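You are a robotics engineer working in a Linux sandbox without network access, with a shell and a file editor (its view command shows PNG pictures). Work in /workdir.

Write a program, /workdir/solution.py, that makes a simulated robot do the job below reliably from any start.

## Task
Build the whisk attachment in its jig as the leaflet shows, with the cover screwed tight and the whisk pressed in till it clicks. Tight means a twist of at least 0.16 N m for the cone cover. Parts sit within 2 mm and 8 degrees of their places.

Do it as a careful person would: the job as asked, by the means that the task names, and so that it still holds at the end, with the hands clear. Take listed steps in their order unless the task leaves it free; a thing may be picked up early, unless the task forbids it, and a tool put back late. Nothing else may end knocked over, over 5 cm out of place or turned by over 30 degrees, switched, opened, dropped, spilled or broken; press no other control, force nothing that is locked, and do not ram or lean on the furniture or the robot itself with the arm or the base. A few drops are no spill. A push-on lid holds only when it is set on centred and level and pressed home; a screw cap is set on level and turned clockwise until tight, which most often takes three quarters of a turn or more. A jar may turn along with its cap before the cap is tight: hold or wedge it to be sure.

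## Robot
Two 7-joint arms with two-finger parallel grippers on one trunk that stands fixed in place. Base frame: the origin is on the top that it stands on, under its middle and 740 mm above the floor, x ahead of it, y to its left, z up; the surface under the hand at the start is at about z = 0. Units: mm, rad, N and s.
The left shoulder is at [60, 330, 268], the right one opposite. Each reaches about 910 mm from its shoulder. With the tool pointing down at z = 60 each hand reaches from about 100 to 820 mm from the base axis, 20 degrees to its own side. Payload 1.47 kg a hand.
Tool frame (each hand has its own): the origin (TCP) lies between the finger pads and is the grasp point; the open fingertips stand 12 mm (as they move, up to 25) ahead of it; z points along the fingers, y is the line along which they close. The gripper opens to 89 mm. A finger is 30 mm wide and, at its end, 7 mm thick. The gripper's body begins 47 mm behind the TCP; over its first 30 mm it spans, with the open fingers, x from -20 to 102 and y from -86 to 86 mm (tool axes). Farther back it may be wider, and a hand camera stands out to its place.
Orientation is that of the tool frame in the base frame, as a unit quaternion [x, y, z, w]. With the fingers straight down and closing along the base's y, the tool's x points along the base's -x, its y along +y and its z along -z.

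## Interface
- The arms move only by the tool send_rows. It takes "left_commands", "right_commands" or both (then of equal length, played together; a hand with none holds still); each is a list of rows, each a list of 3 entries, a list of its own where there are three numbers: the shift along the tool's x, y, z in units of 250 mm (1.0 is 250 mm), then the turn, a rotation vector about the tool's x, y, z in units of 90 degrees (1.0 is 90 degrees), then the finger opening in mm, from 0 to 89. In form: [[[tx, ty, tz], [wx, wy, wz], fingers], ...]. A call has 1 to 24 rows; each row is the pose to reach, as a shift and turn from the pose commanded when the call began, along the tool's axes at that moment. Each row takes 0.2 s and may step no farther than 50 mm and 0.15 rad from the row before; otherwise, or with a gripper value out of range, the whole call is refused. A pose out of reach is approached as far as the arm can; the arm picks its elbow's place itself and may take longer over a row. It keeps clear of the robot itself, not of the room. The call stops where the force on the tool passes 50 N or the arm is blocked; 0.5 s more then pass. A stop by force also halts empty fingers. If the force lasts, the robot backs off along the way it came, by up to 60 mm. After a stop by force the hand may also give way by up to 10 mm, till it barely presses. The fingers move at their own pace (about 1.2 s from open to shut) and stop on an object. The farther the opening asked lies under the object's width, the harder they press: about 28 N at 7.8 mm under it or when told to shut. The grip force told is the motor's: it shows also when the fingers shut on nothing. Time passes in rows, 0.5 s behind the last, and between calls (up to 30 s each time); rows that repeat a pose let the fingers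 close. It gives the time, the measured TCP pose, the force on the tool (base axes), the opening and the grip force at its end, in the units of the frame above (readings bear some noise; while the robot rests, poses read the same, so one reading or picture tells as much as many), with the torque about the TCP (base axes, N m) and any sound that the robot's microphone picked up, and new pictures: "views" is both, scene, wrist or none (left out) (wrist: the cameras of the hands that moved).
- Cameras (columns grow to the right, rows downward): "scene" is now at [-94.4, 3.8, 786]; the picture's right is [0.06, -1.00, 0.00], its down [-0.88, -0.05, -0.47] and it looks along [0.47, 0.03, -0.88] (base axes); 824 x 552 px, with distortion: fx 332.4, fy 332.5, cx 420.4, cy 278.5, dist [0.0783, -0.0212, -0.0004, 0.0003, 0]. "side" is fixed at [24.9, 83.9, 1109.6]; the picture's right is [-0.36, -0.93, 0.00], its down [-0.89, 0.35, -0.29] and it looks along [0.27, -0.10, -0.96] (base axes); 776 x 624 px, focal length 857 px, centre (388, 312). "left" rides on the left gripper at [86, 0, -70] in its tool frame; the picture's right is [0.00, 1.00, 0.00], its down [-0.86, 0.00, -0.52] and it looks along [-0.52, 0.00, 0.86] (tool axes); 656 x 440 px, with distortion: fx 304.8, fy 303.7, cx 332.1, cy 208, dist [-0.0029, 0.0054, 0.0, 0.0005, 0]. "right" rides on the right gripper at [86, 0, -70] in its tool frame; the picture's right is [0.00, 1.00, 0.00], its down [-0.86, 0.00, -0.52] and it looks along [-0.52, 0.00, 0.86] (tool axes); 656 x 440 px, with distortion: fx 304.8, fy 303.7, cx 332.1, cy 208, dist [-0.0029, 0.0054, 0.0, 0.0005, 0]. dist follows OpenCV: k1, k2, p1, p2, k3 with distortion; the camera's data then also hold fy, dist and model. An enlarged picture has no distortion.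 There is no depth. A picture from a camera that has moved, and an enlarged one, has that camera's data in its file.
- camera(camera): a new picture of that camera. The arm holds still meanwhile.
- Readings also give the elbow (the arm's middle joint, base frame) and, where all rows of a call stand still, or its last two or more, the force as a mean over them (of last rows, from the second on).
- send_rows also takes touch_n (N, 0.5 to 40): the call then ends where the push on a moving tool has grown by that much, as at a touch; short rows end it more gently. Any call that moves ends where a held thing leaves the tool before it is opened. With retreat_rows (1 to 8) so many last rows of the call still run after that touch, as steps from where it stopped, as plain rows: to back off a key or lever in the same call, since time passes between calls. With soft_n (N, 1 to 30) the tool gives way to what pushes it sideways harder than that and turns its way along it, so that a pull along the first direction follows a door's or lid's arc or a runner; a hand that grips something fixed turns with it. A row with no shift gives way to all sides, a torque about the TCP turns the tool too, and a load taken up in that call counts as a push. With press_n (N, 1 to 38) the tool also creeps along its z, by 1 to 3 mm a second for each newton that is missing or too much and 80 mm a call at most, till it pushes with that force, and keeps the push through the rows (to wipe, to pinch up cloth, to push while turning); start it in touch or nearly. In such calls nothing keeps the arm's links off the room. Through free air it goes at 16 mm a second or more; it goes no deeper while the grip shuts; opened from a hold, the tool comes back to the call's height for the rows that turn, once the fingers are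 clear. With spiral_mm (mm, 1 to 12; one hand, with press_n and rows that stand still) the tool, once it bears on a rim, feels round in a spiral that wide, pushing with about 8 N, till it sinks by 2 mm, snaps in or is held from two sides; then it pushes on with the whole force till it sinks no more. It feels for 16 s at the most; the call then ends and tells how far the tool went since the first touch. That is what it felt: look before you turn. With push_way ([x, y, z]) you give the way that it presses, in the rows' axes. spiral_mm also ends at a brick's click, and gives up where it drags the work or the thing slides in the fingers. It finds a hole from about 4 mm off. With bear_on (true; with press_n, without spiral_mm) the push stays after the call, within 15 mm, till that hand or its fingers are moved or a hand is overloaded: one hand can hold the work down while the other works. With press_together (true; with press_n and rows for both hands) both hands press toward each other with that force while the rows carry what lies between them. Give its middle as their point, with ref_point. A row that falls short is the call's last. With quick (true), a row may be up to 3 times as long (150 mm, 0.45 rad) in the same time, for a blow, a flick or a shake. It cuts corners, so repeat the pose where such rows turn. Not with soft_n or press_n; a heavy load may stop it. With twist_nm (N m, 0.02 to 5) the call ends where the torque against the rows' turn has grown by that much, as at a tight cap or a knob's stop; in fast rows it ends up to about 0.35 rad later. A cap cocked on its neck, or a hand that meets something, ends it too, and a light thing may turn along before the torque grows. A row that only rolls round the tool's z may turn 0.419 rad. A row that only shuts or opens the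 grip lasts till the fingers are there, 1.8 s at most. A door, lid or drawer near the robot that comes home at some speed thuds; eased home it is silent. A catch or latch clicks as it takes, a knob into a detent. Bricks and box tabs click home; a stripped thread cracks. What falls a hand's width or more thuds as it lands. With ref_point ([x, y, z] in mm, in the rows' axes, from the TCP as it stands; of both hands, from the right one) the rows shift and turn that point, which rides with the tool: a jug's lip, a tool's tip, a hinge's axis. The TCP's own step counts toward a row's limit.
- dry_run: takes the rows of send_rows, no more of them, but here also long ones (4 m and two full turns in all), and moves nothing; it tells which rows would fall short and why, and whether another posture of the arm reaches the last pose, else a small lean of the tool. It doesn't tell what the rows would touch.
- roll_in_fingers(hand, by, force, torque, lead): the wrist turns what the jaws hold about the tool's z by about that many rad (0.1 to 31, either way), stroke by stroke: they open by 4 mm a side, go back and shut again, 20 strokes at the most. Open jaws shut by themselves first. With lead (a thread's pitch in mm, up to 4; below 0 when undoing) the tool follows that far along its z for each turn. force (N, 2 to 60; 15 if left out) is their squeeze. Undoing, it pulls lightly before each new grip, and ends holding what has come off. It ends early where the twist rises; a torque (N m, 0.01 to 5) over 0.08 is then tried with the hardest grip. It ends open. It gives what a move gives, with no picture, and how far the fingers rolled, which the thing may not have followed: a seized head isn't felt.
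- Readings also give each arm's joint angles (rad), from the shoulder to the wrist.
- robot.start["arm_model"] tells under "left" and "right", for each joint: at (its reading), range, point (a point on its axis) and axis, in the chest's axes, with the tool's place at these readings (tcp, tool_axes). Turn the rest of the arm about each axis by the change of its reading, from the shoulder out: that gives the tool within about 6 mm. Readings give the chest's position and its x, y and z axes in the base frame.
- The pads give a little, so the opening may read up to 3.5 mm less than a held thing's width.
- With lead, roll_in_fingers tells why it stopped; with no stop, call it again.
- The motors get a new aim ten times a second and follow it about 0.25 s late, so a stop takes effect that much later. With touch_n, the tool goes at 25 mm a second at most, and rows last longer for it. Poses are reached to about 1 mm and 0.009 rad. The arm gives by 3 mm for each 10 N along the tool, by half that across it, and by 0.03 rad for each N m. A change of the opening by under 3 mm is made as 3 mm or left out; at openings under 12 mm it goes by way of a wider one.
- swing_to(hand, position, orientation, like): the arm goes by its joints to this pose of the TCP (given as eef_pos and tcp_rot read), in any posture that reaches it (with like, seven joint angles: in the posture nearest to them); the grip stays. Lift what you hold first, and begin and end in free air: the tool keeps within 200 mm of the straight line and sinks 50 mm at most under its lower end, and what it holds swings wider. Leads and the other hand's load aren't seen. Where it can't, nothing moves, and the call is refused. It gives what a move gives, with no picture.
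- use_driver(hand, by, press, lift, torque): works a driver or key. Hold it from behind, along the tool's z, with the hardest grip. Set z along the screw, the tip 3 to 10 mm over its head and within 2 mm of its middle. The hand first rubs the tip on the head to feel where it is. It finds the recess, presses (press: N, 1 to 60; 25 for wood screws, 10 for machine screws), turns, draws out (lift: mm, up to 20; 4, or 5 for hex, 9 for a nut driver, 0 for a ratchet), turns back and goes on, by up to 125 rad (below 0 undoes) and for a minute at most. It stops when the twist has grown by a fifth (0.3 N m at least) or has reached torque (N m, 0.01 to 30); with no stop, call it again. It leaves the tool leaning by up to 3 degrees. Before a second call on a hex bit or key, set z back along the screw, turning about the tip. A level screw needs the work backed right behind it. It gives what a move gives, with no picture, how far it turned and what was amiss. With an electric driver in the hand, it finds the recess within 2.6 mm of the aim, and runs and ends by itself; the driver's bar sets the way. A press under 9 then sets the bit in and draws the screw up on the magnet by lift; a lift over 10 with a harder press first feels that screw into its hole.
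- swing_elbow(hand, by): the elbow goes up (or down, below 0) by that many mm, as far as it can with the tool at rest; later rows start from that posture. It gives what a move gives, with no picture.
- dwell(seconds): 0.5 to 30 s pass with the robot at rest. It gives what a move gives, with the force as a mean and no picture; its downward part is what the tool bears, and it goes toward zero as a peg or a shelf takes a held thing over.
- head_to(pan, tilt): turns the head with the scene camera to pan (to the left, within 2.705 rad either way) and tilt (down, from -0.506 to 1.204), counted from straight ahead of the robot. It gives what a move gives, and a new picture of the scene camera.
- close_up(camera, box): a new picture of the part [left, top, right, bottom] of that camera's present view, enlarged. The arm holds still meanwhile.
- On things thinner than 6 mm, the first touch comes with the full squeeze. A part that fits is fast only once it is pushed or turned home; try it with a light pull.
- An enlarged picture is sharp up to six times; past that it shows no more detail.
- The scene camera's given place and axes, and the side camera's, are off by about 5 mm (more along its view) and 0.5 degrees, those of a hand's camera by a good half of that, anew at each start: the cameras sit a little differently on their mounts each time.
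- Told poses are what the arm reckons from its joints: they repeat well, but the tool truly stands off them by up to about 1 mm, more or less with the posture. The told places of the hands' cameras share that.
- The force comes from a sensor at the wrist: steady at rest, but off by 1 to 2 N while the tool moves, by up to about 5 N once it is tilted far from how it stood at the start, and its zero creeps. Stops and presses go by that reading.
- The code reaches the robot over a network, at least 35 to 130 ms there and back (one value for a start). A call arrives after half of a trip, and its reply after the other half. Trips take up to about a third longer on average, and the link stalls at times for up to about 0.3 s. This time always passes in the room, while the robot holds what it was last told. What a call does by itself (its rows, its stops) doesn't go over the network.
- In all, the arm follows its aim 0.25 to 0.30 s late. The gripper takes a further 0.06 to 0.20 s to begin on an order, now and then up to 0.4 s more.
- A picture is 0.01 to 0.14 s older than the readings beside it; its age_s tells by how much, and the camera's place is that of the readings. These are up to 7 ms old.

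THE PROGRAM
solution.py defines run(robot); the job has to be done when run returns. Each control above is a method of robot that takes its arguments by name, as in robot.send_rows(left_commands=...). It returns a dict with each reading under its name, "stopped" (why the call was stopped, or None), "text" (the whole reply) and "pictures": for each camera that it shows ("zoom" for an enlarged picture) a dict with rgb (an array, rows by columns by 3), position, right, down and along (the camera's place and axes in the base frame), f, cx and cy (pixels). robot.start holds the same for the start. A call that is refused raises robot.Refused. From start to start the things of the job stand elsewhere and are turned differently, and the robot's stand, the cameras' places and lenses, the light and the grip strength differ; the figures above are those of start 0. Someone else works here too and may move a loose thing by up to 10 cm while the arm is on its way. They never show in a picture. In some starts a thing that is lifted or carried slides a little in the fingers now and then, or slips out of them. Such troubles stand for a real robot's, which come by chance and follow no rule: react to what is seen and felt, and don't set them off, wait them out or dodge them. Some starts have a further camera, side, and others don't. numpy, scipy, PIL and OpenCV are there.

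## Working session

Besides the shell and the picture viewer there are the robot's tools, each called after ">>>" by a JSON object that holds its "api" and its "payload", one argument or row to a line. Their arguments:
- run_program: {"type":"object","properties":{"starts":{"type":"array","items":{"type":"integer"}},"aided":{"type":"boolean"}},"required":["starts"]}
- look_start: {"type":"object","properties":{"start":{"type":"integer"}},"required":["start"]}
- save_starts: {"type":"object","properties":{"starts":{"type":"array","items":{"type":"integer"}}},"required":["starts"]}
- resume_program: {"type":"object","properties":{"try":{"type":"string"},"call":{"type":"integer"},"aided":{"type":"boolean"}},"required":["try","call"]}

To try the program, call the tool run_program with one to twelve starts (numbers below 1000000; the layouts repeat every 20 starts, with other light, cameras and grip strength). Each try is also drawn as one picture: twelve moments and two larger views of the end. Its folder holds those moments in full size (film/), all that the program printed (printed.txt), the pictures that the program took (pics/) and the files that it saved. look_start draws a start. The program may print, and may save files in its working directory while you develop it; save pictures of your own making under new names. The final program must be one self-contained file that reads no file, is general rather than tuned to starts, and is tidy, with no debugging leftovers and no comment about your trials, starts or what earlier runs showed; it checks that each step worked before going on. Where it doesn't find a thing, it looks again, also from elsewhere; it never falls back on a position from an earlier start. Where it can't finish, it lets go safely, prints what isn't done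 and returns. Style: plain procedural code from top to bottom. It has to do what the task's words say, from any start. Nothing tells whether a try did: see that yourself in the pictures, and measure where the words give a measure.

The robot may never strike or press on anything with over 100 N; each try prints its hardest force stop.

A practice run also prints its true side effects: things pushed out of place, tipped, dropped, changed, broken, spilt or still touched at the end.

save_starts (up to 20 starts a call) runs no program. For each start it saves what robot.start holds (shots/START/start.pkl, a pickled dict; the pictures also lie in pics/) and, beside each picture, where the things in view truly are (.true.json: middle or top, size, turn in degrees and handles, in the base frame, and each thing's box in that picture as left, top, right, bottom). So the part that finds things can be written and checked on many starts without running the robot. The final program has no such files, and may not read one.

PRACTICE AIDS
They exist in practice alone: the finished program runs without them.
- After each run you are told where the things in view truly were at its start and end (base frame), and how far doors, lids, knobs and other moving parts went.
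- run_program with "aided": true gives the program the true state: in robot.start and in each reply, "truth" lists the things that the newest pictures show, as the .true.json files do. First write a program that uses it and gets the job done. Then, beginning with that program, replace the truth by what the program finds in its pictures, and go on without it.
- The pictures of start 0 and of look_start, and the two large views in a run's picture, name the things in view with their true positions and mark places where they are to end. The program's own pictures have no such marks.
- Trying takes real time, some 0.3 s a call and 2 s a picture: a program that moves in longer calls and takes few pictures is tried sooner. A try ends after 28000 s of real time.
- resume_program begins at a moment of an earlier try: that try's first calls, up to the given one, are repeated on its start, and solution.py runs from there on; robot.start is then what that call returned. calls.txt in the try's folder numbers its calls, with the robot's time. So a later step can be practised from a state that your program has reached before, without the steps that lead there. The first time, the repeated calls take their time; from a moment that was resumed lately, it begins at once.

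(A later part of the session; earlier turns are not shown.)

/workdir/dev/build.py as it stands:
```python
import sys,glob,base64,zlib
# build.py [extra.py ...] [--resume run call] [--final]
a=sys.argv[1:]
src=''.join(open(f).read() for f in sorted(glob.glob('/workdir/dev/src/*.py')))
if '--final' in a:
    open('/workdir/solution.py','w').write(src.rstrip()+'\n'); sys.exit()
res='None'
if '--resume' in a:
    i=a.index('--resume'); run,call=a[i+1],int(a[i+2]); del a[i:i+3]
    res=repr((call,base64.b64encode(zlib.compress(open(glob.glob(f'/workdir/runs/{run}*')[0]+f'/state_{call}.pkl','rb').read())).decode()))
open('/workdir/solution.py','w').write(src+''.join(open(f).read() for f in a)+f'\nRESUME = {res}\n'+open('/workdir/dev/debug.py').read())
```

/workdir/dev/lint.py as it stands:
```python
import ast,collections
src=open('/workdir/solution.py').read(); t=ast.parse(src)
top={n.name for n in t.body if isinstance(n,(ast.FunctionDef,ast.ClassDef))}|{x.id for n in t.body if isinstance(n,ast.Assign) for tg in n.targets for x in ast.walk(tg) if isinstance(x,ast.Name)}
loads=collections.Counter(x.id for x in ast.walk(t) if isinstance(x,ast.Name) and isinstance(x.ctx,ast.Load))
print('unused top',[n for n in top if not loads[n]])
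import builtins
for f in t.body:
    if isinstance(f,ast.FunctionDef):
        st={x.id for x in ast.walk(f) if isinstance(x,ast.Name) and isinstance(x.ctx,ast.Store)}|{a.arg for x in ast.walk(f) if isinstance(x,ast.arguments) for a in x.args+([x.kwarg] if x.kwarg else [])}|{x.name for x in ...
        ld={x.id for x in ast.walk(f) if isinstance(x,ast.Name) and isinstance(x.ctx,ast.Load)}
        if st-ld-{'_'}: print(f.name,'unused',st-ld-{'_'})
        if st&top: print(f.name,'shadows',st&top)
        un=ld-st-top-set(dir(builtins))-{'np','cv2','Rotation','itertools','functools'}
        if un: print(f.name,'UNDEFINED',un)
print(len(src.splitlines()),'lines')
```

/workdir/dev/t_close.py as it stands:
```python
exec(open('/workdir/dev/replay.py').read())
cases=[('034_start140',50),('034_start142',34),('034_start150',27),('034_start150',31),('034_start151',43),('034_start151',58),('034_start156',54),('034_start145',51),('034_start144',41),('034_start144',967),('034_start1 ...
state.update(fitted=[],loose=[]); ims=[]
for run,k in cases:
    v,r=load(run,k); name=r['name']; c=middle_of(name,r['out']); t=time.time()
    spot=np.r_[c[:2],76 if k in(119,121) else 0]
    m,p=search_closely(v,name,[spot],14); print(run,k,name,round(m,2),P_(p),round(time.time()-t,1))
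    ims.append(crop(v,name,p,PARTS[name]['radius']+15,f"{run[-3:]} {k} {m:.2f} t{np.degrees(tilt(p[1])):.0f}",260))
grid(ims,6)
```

```bash
cd /workdir; grep -v -E "^\[[0-9]+\] (swin|head)" runs/059_start270/log.txt | cut -c1-170 | sed -n 1,90p
```

```text
[333] >> take cover
[334] dry every row is in reach
[335] send l 677.8 428.1 82.1 115.2 y118.8 l-25.8 F -0.1 0.5 0.8 T -0.02 q 0.1 0.5 0.7 1.9 -0.4 1.4 -0.1 g 0.1 w 72.8  
[336]   srch 1 cover 422.4 78.2 4.4 y0.0 t0.0 s 0.05
[336]   srch 2 cover 430.9 87.7 18.7 y-90.0 t29.3 s 0.27
[336]   srch 3 cover 426.9 99.6 25.6 y-85.1 t46.5 s 0.32
[336]   srch 4 cover 435.1 75.2 56.7 y0.0 t180.0 s -0.02
[336]   srch 5 cover 416.5 64.5 34.1 y47.7 t91.1 s 0.31
[336]   srch 6 cover 443.7 72.7 42.0 y164.6 t116.4 s 0.41
[336]   srch 7 cover 429.0 75.9 56.7 y0.0 t180.0 s 0.05
[336]   srch 8 cover 444.4 85.7 34.7 y-152.3 t92.3 s 0.32
[336]   srch 9 cover 443.8 73.0 41.9 y165.4 t116.4 s 0.4
[336]   fit 10 cover 426.8 99.8 25.2 y-85.5 t46.4 s 0.35
[336]   fit 11 cover 426.9 99.8 25.2 y-85.6 t46.3 s 0.34
[336]   fit 12 cover 443.6 72.8 41.9 y164.6 t116.5 s 0.39
[336]   fit 13 cover 443.5 72.6 42.0 y164.2 t116.8 s 0.42
[336]   fit 14 cover 443.5 72.6 42.0 y164.1 t116.8 s 0.4
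[336]   fit 15 cover 443.6 72.7 42.1 y164.5 t117.0 s 0.4
[336]   fit 16 cover 422.9 97.6 41.7 y-60.7 t120.0 s 0.48
[336] TROUBLE the cover isn't where it was seen
[336] MARK trouble
[336] >> survey
[337] send l 688.4 348.7 449.5 308.5 y78.2 l0.2 F 0.1 0.1 0.1 T -0.01 q -0.5 -0.6 0.0 2.3 0.0 1.4 -2.2 g 0.1 w 72.8  
[338] send l 689.4 330.1 459.7 319.5 y74.3 l-0.2 F 0.0 0.1 0.0 T -0.02 q -0.5 -0.6 0.0 2.3 0.0 1.4 -2.3 g 0.1 w 72.8  
[349] NOTED 42s whisk 322 -90 T83; seal 353 357; cover 421 100 T120 MISSING []
[349] >> take cover
[350] dry every row is in reach
[351] send l 736.8 441.9 85.7 117.7 y121.2 l-21.9 F 0.0 0.8 0.4 T 0.0 q 0.1 0.4 0.7 1.9 -0.4 1.3 -0.1 g 0.1 w 72.8  
[352] send l 738.2 429.8 82.0 110.6 y119.6 l-25.6 F 0.2 0.3 0.9 T 0.0 q 0.1 0.5 0.6 1.9 -0.4 1.4 -0.1 g 0.1 w 72.8  
[353]   srch 17 cover 424.1 93.7 0.0 y0.0 t0.0 s 0.09
[353]   srch 18 cover 427.0 94.3 12.0 y-78.5 t24.7 s 0.3
[353]   srch 19 cover 424.9 101.4 19.1 y-85.6 t40.7 s 0.36
[353]   srch 20 cover 432.8 78.6 52.2 y-173.0 t180.0 s 0.19
[353]   srch 21 cover 443.5 81.9 30.8 y158.8 t93.4 s 0.39
[353]   srch 22 cover 420.1 100.3 37.9 y-60.2 t119.7 s 0.96
[354] send l 742.8 430.8 82.4 83.2 y119.7 l-26.0 F -0.1 0.0 1.2 T -0.03 q 0.1 0.5 0.6 1.9 -0.4 1.3 -0.1 g 0.0 w 72.8  
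[355] send l 745.2 430.0 82.8 42.6 y119.6 l-25.8 F -0.1 0.5 0.9 T -0.01 q 0.1 0.6 0.6 1.9 -0.5 1.2 -0.1 g 0.0 w 72.8 touch=4 
[356] send l 746.8 430.2 82.8 42.8 y119.6 l-25.6 F -0.1 0.4 1.2 T -0.01 q 0.1 0.6 0.6 1.9 -0.5 1.2 -0.1 g 27.4 w 58.9  
[356] >> put_down left
[357] send l 748.2 429.9 83.2 60.6 y119.6 l-25.6 F 0.1 0.7 0.6 T 0.0 q 0.1 0.6 0.6 1.9 -0.5 1.3 -0.1 g 27.3 w 58.9  
[358] dry every row is in reach
[359] send l 753.5 444.8 212.9 57.7 y53.4 l20.5 F -0.9 -0.2 -0.6 T 0.03 q -0.8 0.4 1.0 2.4 0.0 0.8 -2.1 g 26.8 w 58.9  
[360] send l 756.1 362.8 156.8 47.0 y63.7 l69.0 F -2.7 -1.2 -3.0 T 0.26 q -1.1 0.9 1.0 2.4 0.4 1.0 -2.4 g 27.2 w 58.9  
[361] send l 758.5 362.8 156.3 31.1 y64.3 l68.5 F -2.6 -1.0 -2.1 T 0.26 q -1.0 0.9 0.9 2.4 0.4 0.9 -2.4 g 26.7 w 58.9 touch=3 stopped in row 9 (left hand): TOUCH
[362] send l 759.7 362.8 156.3 31.0 y64.3 l68.5 F -2.5 -1.1 -2.7 T 0.25 q -1.0 0.9 0.9 2.4 0.4 0.9 -2.4 g 0.1 w 63.5  
[363] send l 760.5 362.5 156.0 38.8 y64.3 l68.6 F -2.6 -1.1 -2.8 T 0.25 q -1.1 0.9 1.0 2.4 0.4 0.9 -2.4 g 0.1 w 63.5  
[364] send l 761.5 362.6 156.1 38.8 y64.3 l68.6 F -2.6 -1.1 -2.9 T 0.25 q -1.1 0.9 1.0 2.4 0.4 0.9 -2.4 g 0.1 w 68.8  
[364] MARK 11 fitted
[364] >> take cover
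[365] send l 769.1 355.2 140.8 105.2 y20.9 l-0.1 F -0.4 0.4 0.0 T -0.02 q -1.7 0.3 2.3 2.6 -0.3 0.7 -2.0 g 0.1 w 72.8  
[366] send l 770.3 355.6 140.1 94.3 y21.4 l-0.1 F -0.4 0.5 0.1 T -0.01 q -1.7 0.3 2.2 2.6 -0.3 0.7 -2.0 g 0.0 w 72.8  
[367]   srch 23 cover 361.0 153.3 -0.2 y0.0 t0.1 s 1.05
[368] send l 771.8 360.7 153.4 65.1 y23.5 l0.2 F 0.0 0.8 0.1 T -0.01 q -1.6 0.1 2.1 2.7 -0.2 0.6 -2.0 g 0.1 w 72.8  
[369] send l 773.8 361.0 153.3 32.4 y23.5 l-0.1 F -0.3 0.4 0.1 T -0.02 q -1.5 -0.1 2.1 2.7 0.1 0.4 -2.3 g 0.1 w 72.8 touch=4 
[370] send l 775.4 360.9 153.3 32.4 y23.7 l-0.2 F -0.8 0.3 0.7 T 0.0 q -1.5 -0.1 2.1 2.7 0.1 0.4 -2.3 g 27.2 w 58.3  
[370] >> line_up left 0
[371] send l 777.8 421.3 24.2 132.4 y29.2 l-0.1 F -0.1 0.4 -0.3 T -0.02 q -1.5 -0.2 2.2 2.2 0.2 0.9 -2.1 g 27.0 w 58.3  
[372]   fit 24 cover 421.3 24.5 99.5 y5.5 t0.2 s 0.86
[373]   fit 25 spindle 381.2 1.0 46.5 y-33.7 t0.2 s 0.82
[373]   fit 26 spindle 381.2 1.0 46.5 y-33.7 t0.2 s 0.82
[374] send l 781.0 380.9 1.2 123.7 y29.8 l-0.2 F -0.1 0.4 -0.2 T -0.01 q -1.5 -0.2 2.2 2.2 0.2 0.8 -2.0 g 27.0 w 58.3  
[375] send l 786.2 380.3 0.2 62.3 y29.3 l0.1 F -0.9 1.0 0.9 T -0.02 q -1.5 -0.3 2.3 2.3 0.4 0.7 -2.1 g 27.7 w 58.3 touch=7 stopped in row 22 (left hand): TOUCH
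[376] send l 787.5 381.3 -0.0 62.3 y29.3 l0.1 F -0.3 0.3 0.1 T -0.02 q -1.5 -0.3 2.3 2.3 0.4 0.7 -2.1 g 0.2 w 62.3  
[377] send l 788.3 381.6 0.6 69.6 y29.3 l0.1 F -0.1 0.4 0.0 T -0.02 q -1.5 -0.3 2.3 2.3 0.4 0.7 -2.1 g 0.0 w 62.3  
[378] send l 789.3 381.6 0.4 69.7 y29.3 l0.5 F -0.1 0.2 0.0 T -0.02 q -1.5 -0.3 2.3 2.3 0.4 0.7 -2.1 g 0.0 w 67.6  
[379] send l 791.3 412.7 19.0 128.2 y29.3 l-0.3 F -0.2 0.2 0.0 T -0.02 q -1.5 -0.2 2.2 2.2 0.2 0.8 -2.1 g 0.0 w 67.6  
[380]   fit 27 cover 380.7 0.1 30.0 y5.7 t0.3 s 0.82
[380] MARK 12 fitted
```

>>> {"api": "resume_program", "payload": {
  "try": "058_start278",
  "call": 158
}}

```text
start 278: the program ran to its end; ended at 487 s after 41 calls; force stops 0; side effects: none; picture: runs/060_start278/film.png
truly, at the start (base frame, mm): gearbox cup middle [436.0, 118.0, 12.0], turned -160.0 degrees; wide bush middle [340.0, -185.0, 4.0], turned 43.0 degrees; sun pinion middle [456.0, -92.0, 15.0], turned -46.0 degrees; planet carrier middle [346.0, 117.0, 11.0], turned 64.0 degrees; planet gear middle [201.0, 77.0, 5.0], turned -55.0 degrees; planet gear middle [265.0, 22.0, 5.0], turned 112.0 degrees; planet gear middle [376.0, -123.0, 5.0], turned 91.0 degrees; ring gear middle [320.0, 397.0, 9.0], turned 143.0 degrees; output spindle middle [276.0, -100.0, 20.0], turned 86.0 degrees; spacer middle [230.0, -47.0, 4.0], turned -106.0 degrees; spindle bearing middle [490.0, -10.0, 4.0], turned -85.0 degrees; cone cover middle [298.0, 235.0, 26.0], turned -150.0 degrees; splash seal middle [282.0, 61.0, 4.0], turned 25.0 degrees; balloon whisk middle [265.0, -365.0, 15.0], turned -106.0 degrees; whisk holder middle [450.0, -200.0, 8.0], turned -90.0 degrees; leaflet middle [628.0, 17.0, 133.0], turned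 -89.0 degrees
truly, at the end (base frame, mm): gearbox cup middle [380.0, 1.0, 20.0], turned -90.0 degrees; wide bush middle [380.0, 1.0, 28.0], turned 46.0 degrees; sun pinion middle [380.0, 0.0, 32.0], turned -52.0 degrees; planet carrier middle [380.0, 1.0, 40.0], turned 13.0 degrees; planet gear middle [201.0, 77.0, 5.0], turned -55.0 degrees; planet gear middle [360.0, 125.0, 5.0], turned 122.0 degrees; planet gear middle [377.0, 13.0, 42.0], turned 75.0 degrees; ring gear middle [320.0, 397.0, 9.0], turned 143.0 degrees; output spindle middle [276.0, -100.0, 20.0], turned 86.0 degrees; spacer middle [230.0, -47.0, 4.0], turned -106.0 degrees; spindle bearing middle [490.0, -10.0, 4.0], turned -85.0 degrees; cone cover middle [298.0, 235.0, 26.0], turned -150.0 degrees; splash seal middle [282.0, 61.0, 4.0], turned 25.0 degrees; balloon whisk middle [265.0, -365.0, 15.0], turned -106.0 degrees; leaflet middle [628.0, 17.0, 133.0], turned -89.0 degrees; whisk holder middle [450.0, -200.0, 8.0], turned -90.0 degrees
The planet is found again.
fitted 5 goal 5
```

```bash
cd /workdir; export OMP_NUM_THREADS=1; grep -E ">>|TROUBLE|NOTED|MARK" runs/060_start278/log.txt | cut -c1-200; python dev/build.py --final; python dev/lint.py; (timeout 280 python dev/t_close.py | tail -8) & (timeout 280 python dev/mock.py 3 | tail -5); wait; wc -l solution.py
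```

```text
[158] >> look_in_place planet
[162] >> look_closely planet
[167] MARK 4 fitted
[167] >> take planet
[175] >> put_down right
[182] MARK 4 fitted
[182] >> take planet
[189] >> line_up right 0
[199] MARK 5 fitted
unused top ['run']
2108 lines
    put whisk left [184.01, -111.7, 33.09, 0.42, 0.07]
    cup right [152.9, 207.06, 37.75, 0.02, 0.0] 15.2 gap 84.1 room 16
    bearing right [140.9, -263.75, 30.42, -2.46, -0.4] 2 gap 55.4 room 6
    put bearing right [335.04, -324.38, 30.39, -1.64, -0.4]
Done: the cover is tight and the whisk has clicked in.
034_start150 787 spindle 0.27 341.5 -52.7 7.6 y-172.5 t16.5 6.1
034_start155 970 sun pinion 1.0 327.6 -144.8 6.5 y32.7 t85.4 5.2
034_start155 805 sun pinion 0.93 327.1 -145.3 8.2 y34.0 t91.1 4.9
034_start156 213 seal -0.08 349.4 31.1 6.4 y-104.9 t37.3 1.6
034_start150 170 spindle 0.25 417.1 -66.7 20.6 y84.2 t111.8 7.0
034_start141 110 seal 0.44 430.4 -79.9 7.5 y-96.7 t45.3 1.6
034_start156 119 seal 0.83 332.3 51.4 82.3 y-150.3 t36.1 7.5
034_start156 121 seal 0.74 331.5 50.3 83.0 y-162.4 t30.1 7.7
2108 solution.py
```

>>> {"api": "run_program", "payload": {
  "starts": [282,283,284,285,286,287,288,289,290,291,292,293]
}}

```text
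start 282: the program ran to its end; ended at 562 s after 335 calls; force stops 0; side effects: none; picture: runs/061_start282/film.png
truly, at the start (base frame, mm): gearbox cup middle [198.0, 217.0, 12.0], turned -90.0 degrees; wide bush middle [186.0, 54.0, 4.0], turned 87.0 degrees; sun pinion middle [272.0, 46.0, 15.0], turned -145.0 degrees; planet carrier middle [451.0, 190.0, 11.0], turned 77.0 degrees; planet gear middle [460.0, 117.0, 5.0], turned -28.0 degrees; planet gear middle [473.0, -49.0, 5.0], turned -128.0 degrees; planet gear middle [279.0, -63.0, 5.0], turned 38.0 degrees; ring gear middle [296.0, 257.0, 9.0], turned -164.0 degrees; output spindle middle [217.0, -174.0, 20.0], turned 88.0 degrees; spacer middle [459.0, 81.0, 4.0], turned 24.0 degrees; spindle bearing middle [362.0, -97.0, 4.0], turned 165.0 degrees; cone cover middle [355.0, 355.0, 26.0], turned 147.0 degrees; splash seal middle [125.0, 242.0, 4.0], turned 154.0 degrees; balloon whisk middle [339.0, -204.0, 15.0], turned 165.0 degrees; leaflet middle [632.0, 13.0, 133.0], turned -90.0 degrees; whisk holder middle [450.0, -200.0, 8.0], turned -90.0 degrees
truly, at the end (base frame, mm): gearbox cup middle [380.0, 0.0, 20.0], turned 89.0 degrees; wide bush middle [380.0, 0.0, 28.0], turned 89.0 degrees; sun pinion middle [380.0, 1.0, 32.0], turned -153.0 degrees; planet carrier middle [380.0, 1.0, 40.0], turned 72.0 degrees; planet gear middle [383.0, -13.0, 42.0], turned -60.0 degrees; planet gear middle [390.0, 10.0, 42.0], turned -92.0 degrees; planet gear middle [368.0, 5.0, 42.0], turned -5.0 degrees; ring gear middle [380.0, 0.0, 38.0], turned -173.0 degrees; output spindle middle [380.0, 0.0, 67.0], turned 72.0 degrees; spacer middle [380.0, 1.0, 59.0], turned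 47.0 degrees; spindle bearing middle [381.0, 0.0, 67.0], turned -173.0 degrees; cone cover middle [380.0, 0.0, 50.0], turned 164.0 degrees; splash seal middle [380.0, 0.0, 80.0], turned 77.0 degrees; balloon whisk middle [380.0, 0.0, 154.0], turned -91.0 degrees; whisk holder middle [450.0, -200.0, 8.0], turned -90.0 degrees
Done: the cover is tight and the whisk has clicked in.

start 283: the program ran to its end; ended at 650 s after 358 calls; force stops 0; side effects: none; picture: runs/061_start283/film.png
truly, at the start (base frame, mm): gearbox cup middle [149.0, 206.0, 12.0], turned 130.0 degrees; wide bush middle [355.0, 203.0, 4.0], turned -149.0 degrees; sun pinion middle [187.0, -11.0, 15.0], turned 89.0 degrees; planet carrier middle [271.0, -147.0, 11.0], turned -33.0 degrees; planet gear middle [199.0, 41.0, 5.0], turned -129.0 degrees; planet gear middle [336.0, 118.0, 5.0], turned 177.0 degrees; planet gear middle [215.0, -174.0, 5.0], turned -29.0 degrees; ring gear middle [289.0, 234.0, 9.0], turned 97.0 degrees; output spindle middle [255.0, 154.0, 20.0], turned 115.0 degrees; spacer middle [380.0, -15.0, 4.0], turned -27.0 degrees; spindle bearing middle [137.0, -262.0, 4.0], turned 167.0 degrees; cone cover middle [97.0, 53.0, 26.0], turned -169.0 degrees; splash seal middle [375.0, 295.0, 4.0], turned -77.0 degrees; balloon whisk middle [322.0, 59.0, 21.0], turned -180.0 degrees; leaflet middle [533.0, 25.0, 133.0], turned -91.0 degrees; whisk holder middle [350.0, -200.0, 8.0], turned -90.0 degrees
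truly, at the end (base frame, mm): gearbox cup middle [280.0, 0.0, 20.0], turned 89.0 degrees; wide bush middle [280.0, 0.0, 28.0], turned -151.0 degrees; sun pinion middle [281.0, 0.0, 32.0], turned 92.0 degrees; planet carrier middle [281.0, -1.0, 40.0], turned -30.0 degrees; planet gear middle [288.0, 11.0, 42.0], turned -133.0 degrees; planet gear middle [268.0, -1.0, 42.0], turned -150.0 degrees; planet gear middle [287.0, -12.0, 42.0], turned -12.0 degrees; ring gear middle [281.0, 0.0, 38.0], turned 106.0 degrees; output spindle middle [281.0, -1.0, 67.0], turned 91.0 degrees; spacer middle [281.0, -1.0, 59.0], turned -3.0 degrees; spindle bearing middle [281.0, -1.0, 67.0], turned -177.0 degrees; cone cover middle [280.0, 0.0, 50.0], turned 33.0 degrees; splash seal middle [281.0, -1.0, 80.0], turned -70.0 degrees; balloon whisk middle [281.0, -1.0, 154.0], turned -81.0 degrees; whisk holder middle [350.0, -200.0, 8.0], turned -90.0 degrees
Done: the cover is tight and the whisk has clicked in.

start 284: the program ran to its end; ended at 622 s after 323 calls; force stops 0; side effects: none; picture: runs/061_start284/film.png
truly, at the start (base frame, mm): gearbox cup middle [347.0, 149.0, 12.0], turned 20.0 degrees; wide bush middle [79.0, -54.0, 4.0], turned 122.0 degrees; sun pinion middle [486.0, 22.0, 15.0], turned 110.0 degrees; planet carrier middle [189.0, 107.0, 11.0], turned 114.0 degrees; planet gear middle [460.0, 90.0, 5.0], turned -77.0 degrees; planet gear middle [481.0, -44.0, 5.0], turned -23.0 degrees; planet gear middle [240.0, 78.0, 5.0], turned 87.0 degrees; ring gear middle [347.0, 235.0, 9.0], turned 41.0 degrees; output spindle middle [508.0, -326.0, 20.0], turned -31.0 degrees; spacer middle [184.0, -185.0, 4.0], turned 111.0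 degrees; spindle bearing middle [560.0, -259.0, 4.0], turned -54.0 degrees; cone cover middle [244.0, 341.0, 26.0], turned -173.0 degrees; splash seal middle [269.0, 22.0, 4.0], turned -100.0 degrees; balloon whisk middle [405.0, -142.0, 15.0], turned 137.0 degrees; whisk holder middle [431.0, -222.0, 8.0], turned -88.0 degrees; leaflet middle [624.0, 20.0, 133.0], turned -90.0 degrees
truly, at the end (base frame, mm): gearbox cup middle [380.0, 0.0, 20.0], turned 91.0 degrees; wide bush middle [380.0, 0.0, 28.0], turned -82.0 degrees; sun pinion middle [380.0, 0.0, 32.0], turned 102.0 degrees; planet carrier middle [380.0, 0.0, 40.0], turned 113.0 degrees; planet gear middle [391.0, -7.0, 42.0], turned -88.0 degrees; planet gear middle [381.0, 14.0, 42.0], turned -20.0 degrees; planet gear middle [368.0, -5.0, 42.0], turned 117.0 degrees; ring gear middle [380.0, 1.0, 38.0], turned 38.0 degrees; output spindle middle [380.0, 0.0, 67.0], turned -7.0 degrees; spacer middle [380.0, 0.0, 59.0], turned 144.0 degrees; spindle bearing middle [380.0, 0.0, 67.0], turned 163.0 degrees; cone cover middle [380.0, 0.0, 50.0], turned -146.0 degrees; splash seal middle [380.0, 1.0, 80.0], turned -109.0 degrees; balloon whisk middle [380.0, 0.0, 154.0], turned -93.0 degrees; whisk holder middle [431.0, -222.0, 8.0], turned -88.0 degrees
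Done: the cover is tight and the whisk has clicked in.

start 285: the program ran to its end; ended at 553 s after 318 calls; force stops 0; side effects: none; picture: runs/061_start285/film.png
truly, at the start (base frame, mm): gearbox cup middle [149.0, 31.0, 12.0], turned 2.0 degrees; wide bush middle [229.0, 178.0, 4.0], turned -176.0 degrees; sun pinion middle [334.0, -347.0, 15.0], turned 149.0 degrees; planet carrier middle [151.0, -128.0, 11.0], turned 30.0 degrees; planet gear middle [437.0, -343.0, 5.0], turned -62.0 degrees; planet gear middle [518.0, -266.0, 5.0], turned -175.0 degrees; planet gear middle [452.0, -375.0, 5.0], turned 90.0 degrees; ring gear middle [252.0, -14.0, 9.0], turned 172.0 degrees; output spindle middle [637.0, -396.0, 20.0], turned -33.0 degrees; spacer middle [255.0, -323.0, 4.0], turned 112.0 degrees; spindle bearing middle [338.0, -255.0, 4.0], turned -112.0 degrees; cone cover middle [232.0, -162.0, 26.0], turned 126.0 degrees; splash seal middle [304.0, 20.0, 4.0], turned 31.0 degrees; balloon whisk middle [342.0, -483.0, 15.0], turned -177.0 degrees; leaflet middle [555.0, 39.0, 133.0], turned -41.0 degrees; whisk holder middle [601.0, -247.0, 8.0], turned -45.0 degrees
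truly, at the end (base frame, mm): gearbox cup middle [410.0, -156.0, 20.0], turned -46.0 degrees; wide bush middle [410.0, -156.0, 28.0], turned -163.0 degrees; sun pinion middle [410.0, -156.0, 32.0], turned 149.0 degrees; planet carrier middle [410.0, -156.0, 40.0], turned 18.0 degrees; planet gear middle [423.0, -159.0, 42.0], turned -84.0 degrees; planet gear middle [406.0, -143.0, 42.0], turned -167.0 degrees; planet gear middle [401.0, -166.0, 42.0], turned 48.0 degrees; ring gear middle [410.0, -156.0, 38.0], turned 171.0 degrees; output spindle middle [410.0, -156.0, 67.0], turned -103.0 degrees; spacer middle [410.0, -156.0, 59.0], turned 69.0 degrees; spindle bearing middle [410.0, -156.0, 67.0], turned -113.0 degrees; cone cover middle [410.0, -156.0, 50.0], turned 127.0 degrees; splash seal middle [410.0, -156.0, 80.0], turned 35.0 degrees; balloon whisk middle [410.0, -156.0, 154.0], turned -66.0 degrees
Done: the cover is tight and the whisk has clicked in.

start 286: the program ran to its end; ended at 666 s after 366 calls; force stops 0; side effects: none; picture: runs/061_start286/film.png
truly, at the start (base frame, mm): gearbox cup middle [463.0, -12.0, 12.0], turned -10.0 degrees; wide bush middle [330.0, 74.0, 4.0], turned -147.0 degrees; sun pinion middle [335.0, -328.0, 15.0], turned -140.0 degrees; planet carrier middle [290.0, 163.0, 11.0], turned 115.0 degrees; planet gear middle [266.0, -223.0, 5.0], turned -23.0 degrees; planet gear middle [133.0, -233.0, 5.0], turned -29.0 degrees; planet gear middle [522.0, -315.0, 5.0], turned -168.0 degrees; ring gear middle [433.0, 254.0, 9.0], turned -4.0 degrees; output spindle middle [471.0, -91.0, 20.0], turned -23.0 degrees; spacer middle [127.0, -47.0, 4.0], turned -160.0 degrees; spindle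 bearing middle [388.0, -430.0, 4.0], turned -160.0 degrees; cone cover middle [472.0, 161.0, 26.0], turned 19.0 degrees; splash seal middle [219.0, 55.0, 4.0], turned -59.0 degrees; balloon whisk middle [308.0, -145.0, 15.0], turned -162.0 degrees; whisk holder middle [450.0, -300.0, 8.0], turned -90.0 degrees; leaflet middle [624.0, -80.0, 133.0], turned -90.0 degrees
truly, at the end (base frame, mm): gearbox cup middle [380.0, -100.0, 20.0], turned 89.0 degrees; wide bush middle [380.0, -100.0, 28.0], turned -151.0 degrees; sun pinion middle [380.0, -100.0, 32.0], turned -145.0 degrees; planet carrier middle [380.0, -100.0, 40.0], turned 119.0 degrees; planet gear middle [381.0, -87.0, 42.0], turned -35.0 degrees; planet gear middle [369.0, -107.0, 42.0], turned 53.0 degrees; planet gear middle [392.0, -107.0, 42.0], turned -130.0 degrees; ring gear middle [380.0, -100.0, 38.0], turned -1.0 degrees; output spindle middle [381.0, -101.0, 67.0], turned -1.0 degrees; spacer middle [380.0, -101.0, 59.0], turned -116.0 degrees; spindle bearing middle [380.0, -101.0, 67.0], turned -167.0 degrees; cone cover middle [380.0, -100.0, 50.0], turned 36.0 degrees; splash seal middle [381.0, -101.0, 80.0], turned -68.0 degrees; balloon whisk middle [381.0, -101.0, 154.0], turned -146.0 degrees; whisk holder middle [450.0, -300.0, 8.0], turned -90.0 degrees
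Looking again: the cup isn't where it was seen
Done: the cover is tight and the whisk has clicked in.

start 287: the program ran to its end; ended at 695 s after 380 calls; force stops 0; side effects: none; picture: runs/061_start287/film.png
truly, at the start (base frame, mm): gearbox cup middle [144.0, 9.0, 12.0], turned -132.0 degrees; wide bush middle [345.0, 181.0, 4.0], turned 10.0 degrees; sun pinion middle [81.0, -252.0, 15.0], turned -54.0 degrees; planet carrier middle [352.0, 411.0, 11.0], turned 175.0 degrees; planet gear middle [223.0, -229.0, 5.0], turned 69.0 degrees; planet gear middle [264.0, -214.0, 5.0], turned -78.0 degrees; planet gear middle [416.0, -76.0, 5.0], turned -66.0 degrees; ring gear middle [407.0, 124.0, 9.0], turned -4.0 degrees; output spindle middle [214.0, 114.0, 20.0], turned 85.0 degrees; spacer middle [233.0, -161.0, 4.0], turned -36.0 degrees; spindle bearing middle [181.0, -277.0, 4.0], turned -35.0 degrees; cone cover middle [297.0, 278.0, 26.0], turned 100.0 degrees; splash seal middle [235.0, -25.0, 4.0], turned -90.0 degrees; balloon whisk middle [343.0, -307.0, 15.0], turned 20.0 degrees; whisk holder middle [400.0, -200.0, 8.0], turned -90.0 degrees; leaflet middle [574.0, 20.0, 133.0], turned -90.0 degrees
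truly, at the end (base frame, mm): gearbox cup middle [330.0, 0.0, 20.0], turned -91.0 degrees; wide bush middle [330.0, 0.0, 28.0], turned -31.0 degrees; sun pinion middle [331.0, 0.0, 32.0], turned 8.0 degrees; planet carrier middle [331.0, 0.0, 40.0], turned 164.0 degrees; planet gear middle [327.0, -13.0, 42.0], turned 115.0 degrees; planet gear middle [321.0, 10.0, 42.0], turned -35.0 degrees; planet gear middle [343.0, 4.0, 42.0], turned -69.0 degrees; ring gear middle [330.0, 0.0, 38.0], turned -4.0 degrees; output spindle middle [331.0, 0.0, 67.0], turned 44.0 degrees; spacer middle [331.0, 0.0, 59.0], turned -42.0 degrees; spindle bearing middle [331.0, 0.0, 67.0], turned 54.0 degrees; cone cover middle [330.0, 0.0, 50.0], turned 107.0 degrees; splash seal middle [331.0, 0.0, 80.0], turned -82.0 degrees; balloon whisk middle [331.0, 0.0, 154.0], turned -87.0 degrees; whisk holder middle [400.0, -200.0, 8.0], turned -90.0 degrees
Looking again: the bush isn't where it was seen
Looking again: the arm didn't get to its place
Done: the cover is tight and the whisk has clicked in.

start 288: the program ran to its end; ended at 592 s after 337 calls; force stops 0; side effects: none; picture: runs/061_start288/film.png
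truly, at the start (base frame, mm): gearbox cup middle [119.0, 112.0, 12.0], turned 118.0 degrees; wide bush middle [255.0, 61.0, 4.0], turned 73.0 degrees; sun pinion middle [468.0, 93.0, 15.0], turned -116.0 degrees; planet carrier middle [252.0, 401.0, 11.0], turned 81.0 degrees; planet gear middle [365.0, -53.0, 5.0], turned 168.0 degrees; planet gear middle [425.0, -59.0, 5.0], turned 98.0 degrees; planet gear middle [235.0, -5.0, 5.0], turned 91.0 degrees; ring gear middle [219.0, 231.0, 9.0], turned 88.0 degrees; output spindle middle [359.0, -157.0, 20.0], turned 48.0 degrees; spacer middle [448.0, -256.0, 4.0], turned -22.0 degrees; spindle bearing middle [302.0, -108.0, 4.0], turned 28.0 degrees; cone cover middle [448.0, 335.0, 26.0], turned 33.0 degrees; splash seal middle [237.0, 168.0, 4.0], turned 34.0 degrees; balloon whisk middle [490.0, -271.0, 16.0], turned 71.0 degrees; whisk holder middle [450.0, -150.0, 8.0], turned -90.0 degrees; leaflet middle [625.0, 123.0, 133.0], turned -90.0 degrees
truly, at the end (base frame, mm): gearbox cup middle [380.0, 50.0, 20.0], turned 89.0 degrees; wide bush middle [380.0, 50.0, 28.0], turned 58.0 degrees; sun pinion middle [380.0, 50.0, 32.0], turned -124.0 degrees; planet carrier middle [380.0, 50.0, 40.0], turned 77.0 degrees; planet gear middle [389.0, 60.0, 42.0], turned -168.0 degrees; planet gear middle [367.0, 53.0, 42.0], turned 132.0 degrees; planet gear middle [384.0, 37.0, 42.0], turned 99.0 degrees; ring gear middle [380.0, 50.0, 38.0], turned 34.0 degrees; output spindle middle [380.0, 50.0, 67.0], turned 77.0 degrees; spacer middle [380.0, 50.0, 59.0], turned -7.0 degrees; spindle bearing middle [380.0, 50.0, 67.0], turned 30.0 degrees; cone cover middle [380.0, 50.0, 50.0], turned 37.0 degrees; splash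 seal middle [380.0, 50.0, 80.0], turned 37.0 degrees; balloon whisk middle [380.0, 50.0, 154.0], turned -42.0 degrees
Looking again: the bush isn't where it was seen
Done: the cover is tight and the whisk has clicked in.

start 289: the program ran to its end; ended at 528 s after 313 calls; force stops 0; side effects: none; picture: runs/061_start289/film.png
truly, at the start (base frame, mm): gearbox cup middle [155.0, 119.0, 12.0], turned -63.0 degrees; wide bush middle [174.0, 20.0, 4.0], turned -74.0 degrees; sun pinion middle [303.0, -72.0, 15.0], turned -90.0 degrees; planet carrier middle [358.0, -32.0, 11.0], turned -136.0 degrees; planet gear middle [542.0, -292.0, 5.0], turned 134.0 degrees; planet gear middle [504.0, -175.0, 5.0], turned 159.0 degrees; planet gear middle [510.0, -124.0, 5.0], turned -125.0 degrees; ring gear middle [178.0, -139.0, 9.0], turned 148.0 degrees; output spindle middle [385.0, -269.0, 20.0], turned -55.0 degrees; spacer middle [253.0, -159.0, 4.0], turned -21.0 degrees; spindle bearing middle [490.0, -259.0, 4.0], turned 12.0 degrees; cone cover middle [242.0, -24.0, 26.0], turned 12.0 degrees; splash seal middle [334.0, -202.0, 4.0], turned 31.0 degrees; balloon whisk middle [400.0, -467.0, 16.0], turned 25.0 degrees; leaflet middle [523.0, 69.0, 133.0], turned -46.0 degrees; whisk holder middle [601.0, -247.0, 8.0], turned -45.0 degrees
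truly, at the end (base frame, mm): gearbox cup middle [410.0, -155.0, 20.0], turned -46.0 degrees; wide bush middle [410.0, -155.0, 28.0], turned -91.0 degrees; sun pinion middle [410.0, -155.0, 32.0], turned -96.0 degrees; planet carrier middle [410.0, -155.0, 40.0], turned -136.0 degrees; planet gear middle [419.0, -165.0, 42.0], turned -178.0 degrees; planet gear middle [413.0, -143.0, 42.0], turned 116.0 degrees; planet gear middle [397.0, -159.0, 42.0], turned -121.0 degrees; ring gear middle [410.0, -156.0, 38.0], turned 148.0 degrees; output spindle middle [410.0, -156.0, 67.0], turned -17.0 degrees; spacer middle [410.0, -156.0, 59.0], turned -24.0 degrees; spindle bearing middle [410.0, -156.0, 67.0], turned 7.0 degrees; cone cover middle [410.0, -155.0, 50.0], turned 24.0 degrees; splash seal middle [410.0, -156.0, 80.0], turned 87.0 degrees; balloon whisk middle [410.0, -156.0, 154.0], turned -89.0 degrees
Done: the cover is tight and the whisk has clicked in.

start 290: the program ran to its end; ended at 631 s after 344 calls; force stops 0; side effects: none; picture: runs/061_start290/film.png
truly, at the start (base frame, mm): gearbox cup middle [399.0, 214.0, 12.0], turned -34.0 degrees; wide bush middle [442.0, 142.0, 4.0], turned 47.0 degrees; sun pinion middle [273.0, -71.0, 15.0], turned 57.0 degrees; planet carrier middle [207.0, -86.0, 11.0], turned 55.0 degrees; planet gear middle [384.0, -241.0, 5.0], turned -5.0 degrees; planet gear middle [332.0, 108.0, 5.0], turned -155.0 degrees; planet gear middle [481.0, 52.0, 5.0], turned -88.0 degrees; ring gear middle [169.0, -3.0, 9.0], turned -115.0 degrees; output spindle middle [213.0, 217.0, 20.0], turned 97.0 degrees; spacer middle [229.0, 107.0, 4.0], turned 29.0 degrees; spindle bearing middle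 [359.0, -331.0, 4.0], turned 94.0 degrees; cone cover middle [294.0, 189.0, 26.0], turned 48.0 degrees; splash seal middle [351.0, 355.0, 4.0], turned 8.0 degrees; balloon whisk middle [399.0, -85.0, 15.0], turned -103.0 degrees; leaflet middle [615.0, 9.0, 133.0], turned -90.0 degrees; whisk holder middle [450.0, -200.0, 8.0], turned -90.0 degrees
truly, at the end (base frame, mm): gearbox cup middle [380.0, 0.0, 20.0], turned -89.0 degrees; wide bush middle [380.0, 0.0, 28.0], turned 46.0 degrees; sun pinion middle [380.0, 0.0, 32.0], turned 51.0 degrees; planet carrier middle [380.0, 0.0, 40.0], turned 60.0 degrees; planet gear middle [380.0, -14.0, 42.0], turned -22.0 degrees; planet gear middle [369.0, 7.0, 42.0], turned -179.0 degrees; planet gear middle [391.0, 6.0, 42.0], turned -30.0 degrees; ring gear middle [380.0, 0.0, 38.0], turned -121.0 degrees; output spindle middle [380.0, 0.0, 67.0], turned 60.0 degrees; spacer middle [380.0, 0.0, 59.0], turned 23.0 degrees; spindle bearing middle [380.0, 0.0, 67.0], turned 105.0 degrees; cone cover middle [380.0, 0.0, 50.0], turned 64.0 degrees; splash seal middle [380.0, 0.0, 80.0], turned 13.0 degrees; balloon whisk middle [380.0, 0.0, 154.0], turned -49.0 degrees; whisk holder middle [450.0, -200.0, 8.0], turned -90.0 degrees
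Looking again: the seal isn't to be seen in the fingers
Done: the cover is tight and the whisk has clicked in.

start 291: the program ran to its end; ended at 599 s after 346 calls; force stops 0; side effects: none; picture: runs/061_start291/film.png
truly, at the start (base frame, mm): gearbox cup middle [273.0, 295.0, 12.0], turned -11.0 degrees; wide bush middle [374.0, 271.0, 4.0], turned -61.0 degrees; sun pinion middle [119.0, -211.0, 15.0], turned 61.0 degrees; planet carrier middle [316.0, 75.0, 11.0], turned 154.0 degrees; planet gear middle [460.0, -35.0, 5.0], turned 164.0 degrees; planet gear middle [231.0, -87.0, 5.0], turned -111.0 degrees; planet gear middle [480.0, -76.0, 5.0], turned 100.0 degrees; ring gear middle [269.0, -12.0, 9.0], turned 99.0 degrees; output spindle middle [353.0, -191.0, 20.0], turned -15.0 degrees; spacer middle [405.0, -144.0, 4.0], turned 74.0 degrees; spindle bearing middle [454.0, -152.0, 4.0], turned 176.0 degrees; cone cover middle [483.0, 290.0, 26.0], turned -123.0 degrees; splash seal middle [345.0, 130.0, 4.0], turned -150.0 degrees; balloon whisk middle [223.0, -182.0, 16.0], turned -158.0 degrees; leaflet middle [631.0, -43.0, 133.0], turned -91.0 degrees; whisk holder middle [450.0, -250.0, 8.0], turned -90.0 degrees
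truly, at the end (base frame, mm): gearbox cup middle [380.0, -50.0, 20.0], turned 89.0 degrees; wide bush middle [380.0, -51.0, 28.0], turned -62.0 degrees; sun pinion middle [380.0, -51.0, 32.0], turned 104.0 degrees; planet carrier middle [380.0, -50.0, 40.0], turned 153.0 degrees; planet gear middle [393.0, -50.0, 42.0], turned 135.0 degrees; planet gear middle [374.0, -62.0, 42.0], turned -69.0 degrees; planet gear middle [373.0, -39.0, 42.0], turned -72.0 degrees; ring gear middle [380.0, -50.0, 38.0], turned 98.0 degrees; output spindle middle [380.0, -50.0, 67.0], turned 32.0 degrees; spacer middle [380.0, -50.0, 59.0], turned 45.0 degrees; spindle bearing middle [380.0, -50.0, 67.0], turned -137.0 degrees; cone cover middle [380.0, -50.0, 50.0], turned -118.0 degrees; splash seal middle [380.0, -50.0, 80.0], turned -141.0 degrees; balloon whisk middle [380.0, -50.0, 154.0], turned 87.0 degrees; whisk holder middle [450.0, -250.0, 8.0], turned -90.0 degrees
Looking again: the planet slipped out of the fingers
Done: the cover is tight and the whisk has clicked in.

start 292: the program ran to its end; ended at 659 s after 363 calls; force stops 0; side effects: none; picture: runs/061_start292/film.png
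truly, at the start (base frame, mm): gearbox cup middle [290.0, 112.0, 12.0], turned -129.0 degrees; wide bush middle [273.0, 13.0, 4.0], turned -151.0 degrees; sun pinion middle [510.0, -397.0, 15.0], turned -166.0 degrees; planet carrier middle [221.0, -61.0, 11.0], turned 153.0 degrees; planet gear middle [411.0, -258.0, 5.0], turned -155.0 degrees; planet gear middle [191.0, -284.0, 5.0], turned 169.0 degrees; planet gear middle [289.0, -328.0, 5.0], turned 124.0 degrees; ring gear middle [127.0, 82.0, 9.0], turned 70.0 degrees; output spindle middle [501.0, -182.0, 20.0], turned 6.0 degrees; spacer middle [457.0, -6.0, 4.0], turned 16.0 degrees; spindle bearing middle [301.0, -102.0, 4.0], turned -113.0 degrees; cone cover middle [363.0, -317.0, 26.0], turned -172.0 degrees; splash seal middle [387.0, -41.0, 4.0], turned 16.0 degrees; balloon whisk middle [282.0, -184.0, 17.0], turned 153.0 degrees; leaflet middle [633.0, -43.0, 133.0], turned -90.0 degrees; whisk holder middle [450.0, -350.0, 8.0], turned -90.0 degrees
truly, at the end (base frame, mm): gearbox cup middle [380.0, -150.0, 20.0], turned -91.0 degrees; wide bush middle [380.0, -150.0, 28.0], turned -151.0 degrees; planet carrier middle [380.0, -150.0, 40.0], turned 155.0 degrees; planet gear middle [394.0, -149.0, 42.0], turned -133.0 degrees; planet gear middle [375.0, -162.0, 42.0], turned -55.0 degrees; planet gear middle [373.0, -139.0, 42.0], turned 179.0 degrees; ring gear middle [380.0, -150.0, 38.0], turned 107.0 degrees; output spindle middle [381.0, -150.0, 67.0], turned 35.0 degrees; spacer middle [381.0, -150.0, 59.0], turned 23.0 degrees; spindle bearing middle [380.0, -150.0, 67.0], turned -147.0 degrees; cone cover middle [380.0, -150.0, 50.0], turned -179.0 degrees; splash seal middle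 [381.0, -150.0, 80.0], turned 29.0 degrees; balloon whisk middle [381.0, -150.0, 154.0], turned 80.0 degrees; whisk holder middle [450.0, -350.0, 8.0], turned -90.0 degrees
Looking again: the bush slipped out of the fingers
Done: the cover is tight and the whisk has clicked in.

start 293: the program ran to its end; ended at 587 s after 351 calls; force stops 0; side effects: none; picture: runs/061_start293/film.png
truly, at the start (base frame, mm): gearbox cup middle [395.0, 300.0, 12.0], turned 58.0 degrees; wide bush middle [295.0, 42.0, 4.0], turned 50.0 degrees; sun pinion middle [463.0, 12.0, 15.0], turned 41.0 degrees; planet carrier middle [207.0, 35.0, 11.0], turned 21.0 degrees; planet gear middle [388.0, -198.0, 5.0], turned 63.0 degrees; planet gear middle [353.0, -155.0, 5.0], turned -52.0 degrees; planet gear middle [357.0, -108.0, 5.0], turned 162.0 degrees; ring gear middle [378.0, 121.0, 9.0], turned 162.0 degrees; output spindle middle [406.0, -312.0, 20.0], turned -122.0 degrees; spacer middle [254.0, -100.0, 4.0], turned 109.0 degrees; spindle bearing middle [107.0, -160.0, 4.0], turned -180.0 degrees; cone cover middle [95.0, 112.0, 26.0], turned 152.0 degrees; splash seal middle [301.0, -61.0, 4.0], turned -13.0 degrees; balloon whisk middle [424.0, -68.0, 20.0], turned 165.0 degrees; whisk holder middle [450.0, -200.0, 8.0], turned -90.0 degrees; leaflet middle [630.0, 18.0, 133.0], turned -91.0 degrees
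truly, at the end (base frame, mm): gearbox cup middle [380.0, 0.0, 20.0], turned 90.0 degrees; wide bush middle [380.0, 0.0, 28.0], turned 60.0 degrees; sun pinion middle [380.0, 0.0, 32.0], turned 39.0 degrees; planet carrier middle [380.0, 0.0, 40.0], turned 28.0 degrees; planet gear middle [374.0, -12.0, 42.0], turned 50.0 degrees; planet gear middle [393.0, -1.0, 42.0], turned -78.0 degrees; planet gear middle [374.0, 11.0, 42.0], turned -170.0 degrees; ring gear middle [380.0, 0.0, 38.0], turned 176.0 degrees; output spindle middle [380.0, 0.0, 67.0], turned -91.0 degrees; spacer middle [380.0, 0.0, 59.0], turned 109.0 degrees; spindle bearing middle [380.0, 0.0, 67.0], turned -104.0 degrees; cone cover middle [380.0, 0.0, 50.0], turned -178.0 degrees; splash seal middle [380.0, 0.0, 80.0], turned -36.0 degrees; balloon whisk middle [380.0, 0.0, 154.0], turned -94.0 degrees; whisk holder middle [450.0, -200.0, 8.0], turned -90.0 degrees
Done: the cover is tight and the whisk has clicked in.
```

```bash
cd /workdir; ls runs/061_start292 runs/061_start292/film; ls runs/061_start292/pics | wc -l; cat runs/061_start292/printed.txt; ls runs/061_start292/pics | grep png | sed -n 1,200p | tr '\n' ' '
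```

```text
runs/061_start292:
calls.txt
film
film.png
pics
printed.txt
solution.py

runs/061_start292/film:
00_0s.png
01_23s.png
02_53s.png
03_107s.png
04_132s.png
05_181s.png
06_225s.png
07_278s.png
08_345s.png
09_460s.png
10_584s.png
11_659s.png
200
Looking again: the bush slipped out of the fingers
Done: the cover is tight and the whisk has clicked in.
000_left.png 000_right.png 000_scene.png 000_side.png 005_scene.png 006_zoom.png 007_zoom.png 008_zoom.png 009_zoom.png 010_zoom.png 011_zoom.png 018_zoom.png 020_zoom.png 023_zoom.png 025_zoom.png 032_zoom.png 034_zoom.png 037_zoom.png 039_zoom.png 044_zoom.png 051_zoom.png 052_zoom.png 060_zoom.png 063_zoom.png 075_scene.png 076_zoom.png 077_zoom.png 078_zoom.png 079_zoom.png 080_zoom.png 081_zoom.png 088_zoom.png 096_zoom.png 097_zoom.png 105_zoom.png 107_zoom.png 114_zoom.png 115_zoom.png 123_zoom.png 125_zoom.png 133_zoom.png 134_zoom.png 142_zoom.png 145_zoom.png 152_zoom.png 153_zoom.png 161_zoom.png 164_zoom.png 172_zoom.png 173_zoom.png 181_zoom.png 188_zoom.png 202_zoom.png 210_zoom.png 211_zoom.png 219_zoom.png 224_zoom.png 230_zoom.png 231_zoom.png 240_zoom.png 245_zoom.png 250_zoom.png 251_zoom.png 258_zoom.png 261_zoom.png 268_zoom.png 269_zoom.png 276_zoom.png 280_zoom.png 293_zoom.png 300_zoom.png 301_zoom.png 309_zoom.png 311_zoom.png 316_zoom.png 317_zoom.png 326_zoom.png 348_zoom.png 351_zoom.png 359_zoom.png 360_zoom.png 367_zoom.png 372_zoom.png 380_scene.png 381_zoom.png 382_zoom.png 383_zoom.png 384_zoom.png 385_zoom.png 386_zoom.png 387_zoom.png 388_zoom.png 391_scene.png 392_zoom.png 393_zoom.png 394_zoom.png 395_zoom.png 396_zoom.png 397_zoom.png 402_zoom.png 
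```

View /workdir/runs/061_start292/film.png

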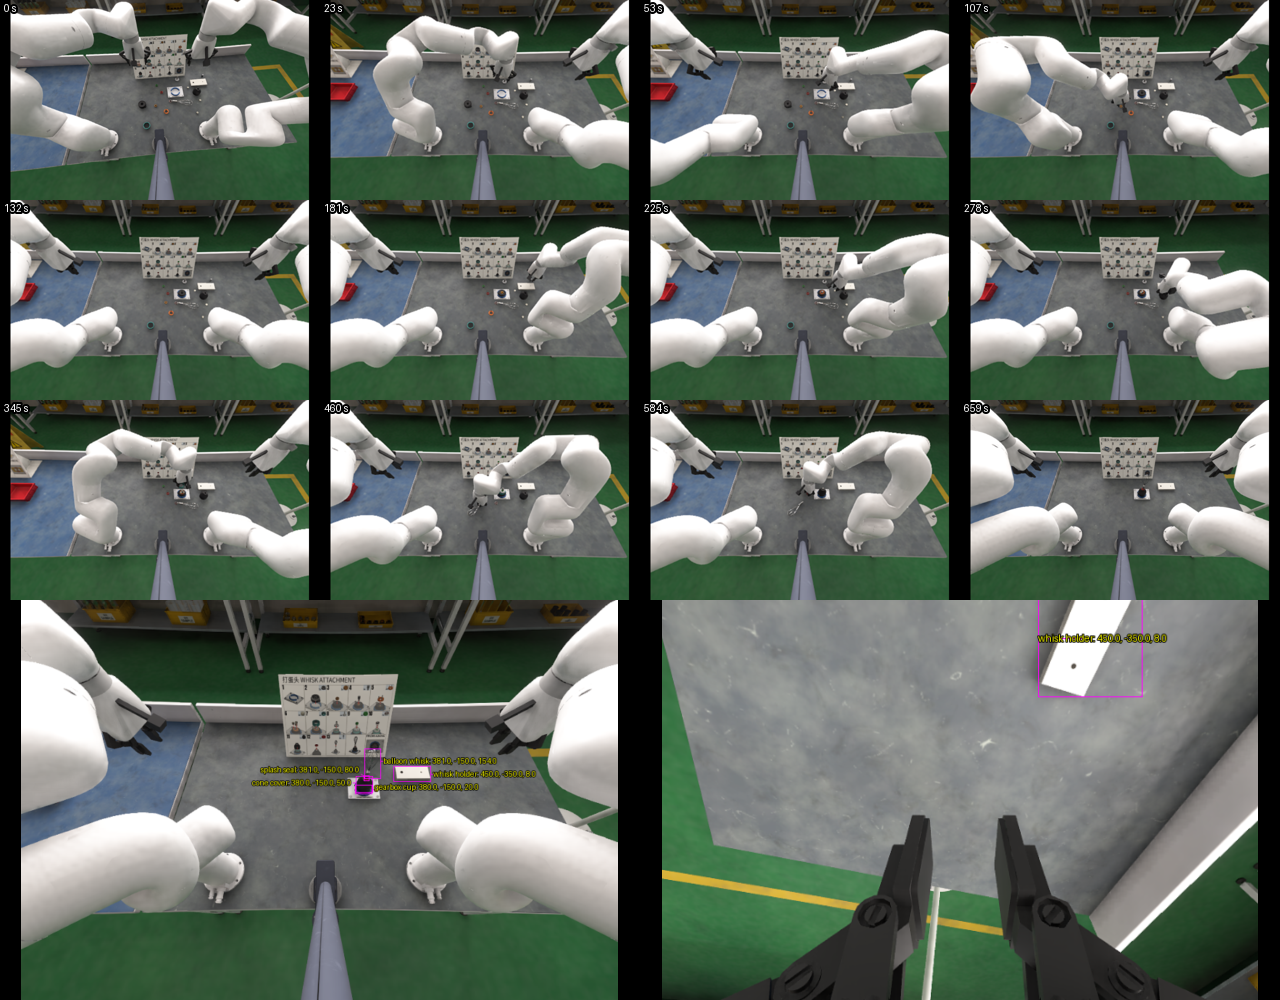

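```bash
cd /workdir; python -c "
import cv2,numpy as np
ims=[cv2.resize(cv2.imread(f'runs/061_start292/pics/{k}_zoom.png'),(492,330)) for k in ('123','142','219','231','240','251')]
cv2.imwrite('tmp/m.jpg',np.vstack([np.hstack(ims[:3]),np.hstack(ims[3:])]))"; grep -c . runs/061_start287/calls.txt; ls runs/061_start287/film
```

```text
380
00_0s.png
01_25s.png
02_77s.png
03_106s.png
04_143s.png
05_183s.png
06_245s.png
07_308s.png
08_384s.png
09_476s.png
10_621s.png
11_695s.png
```

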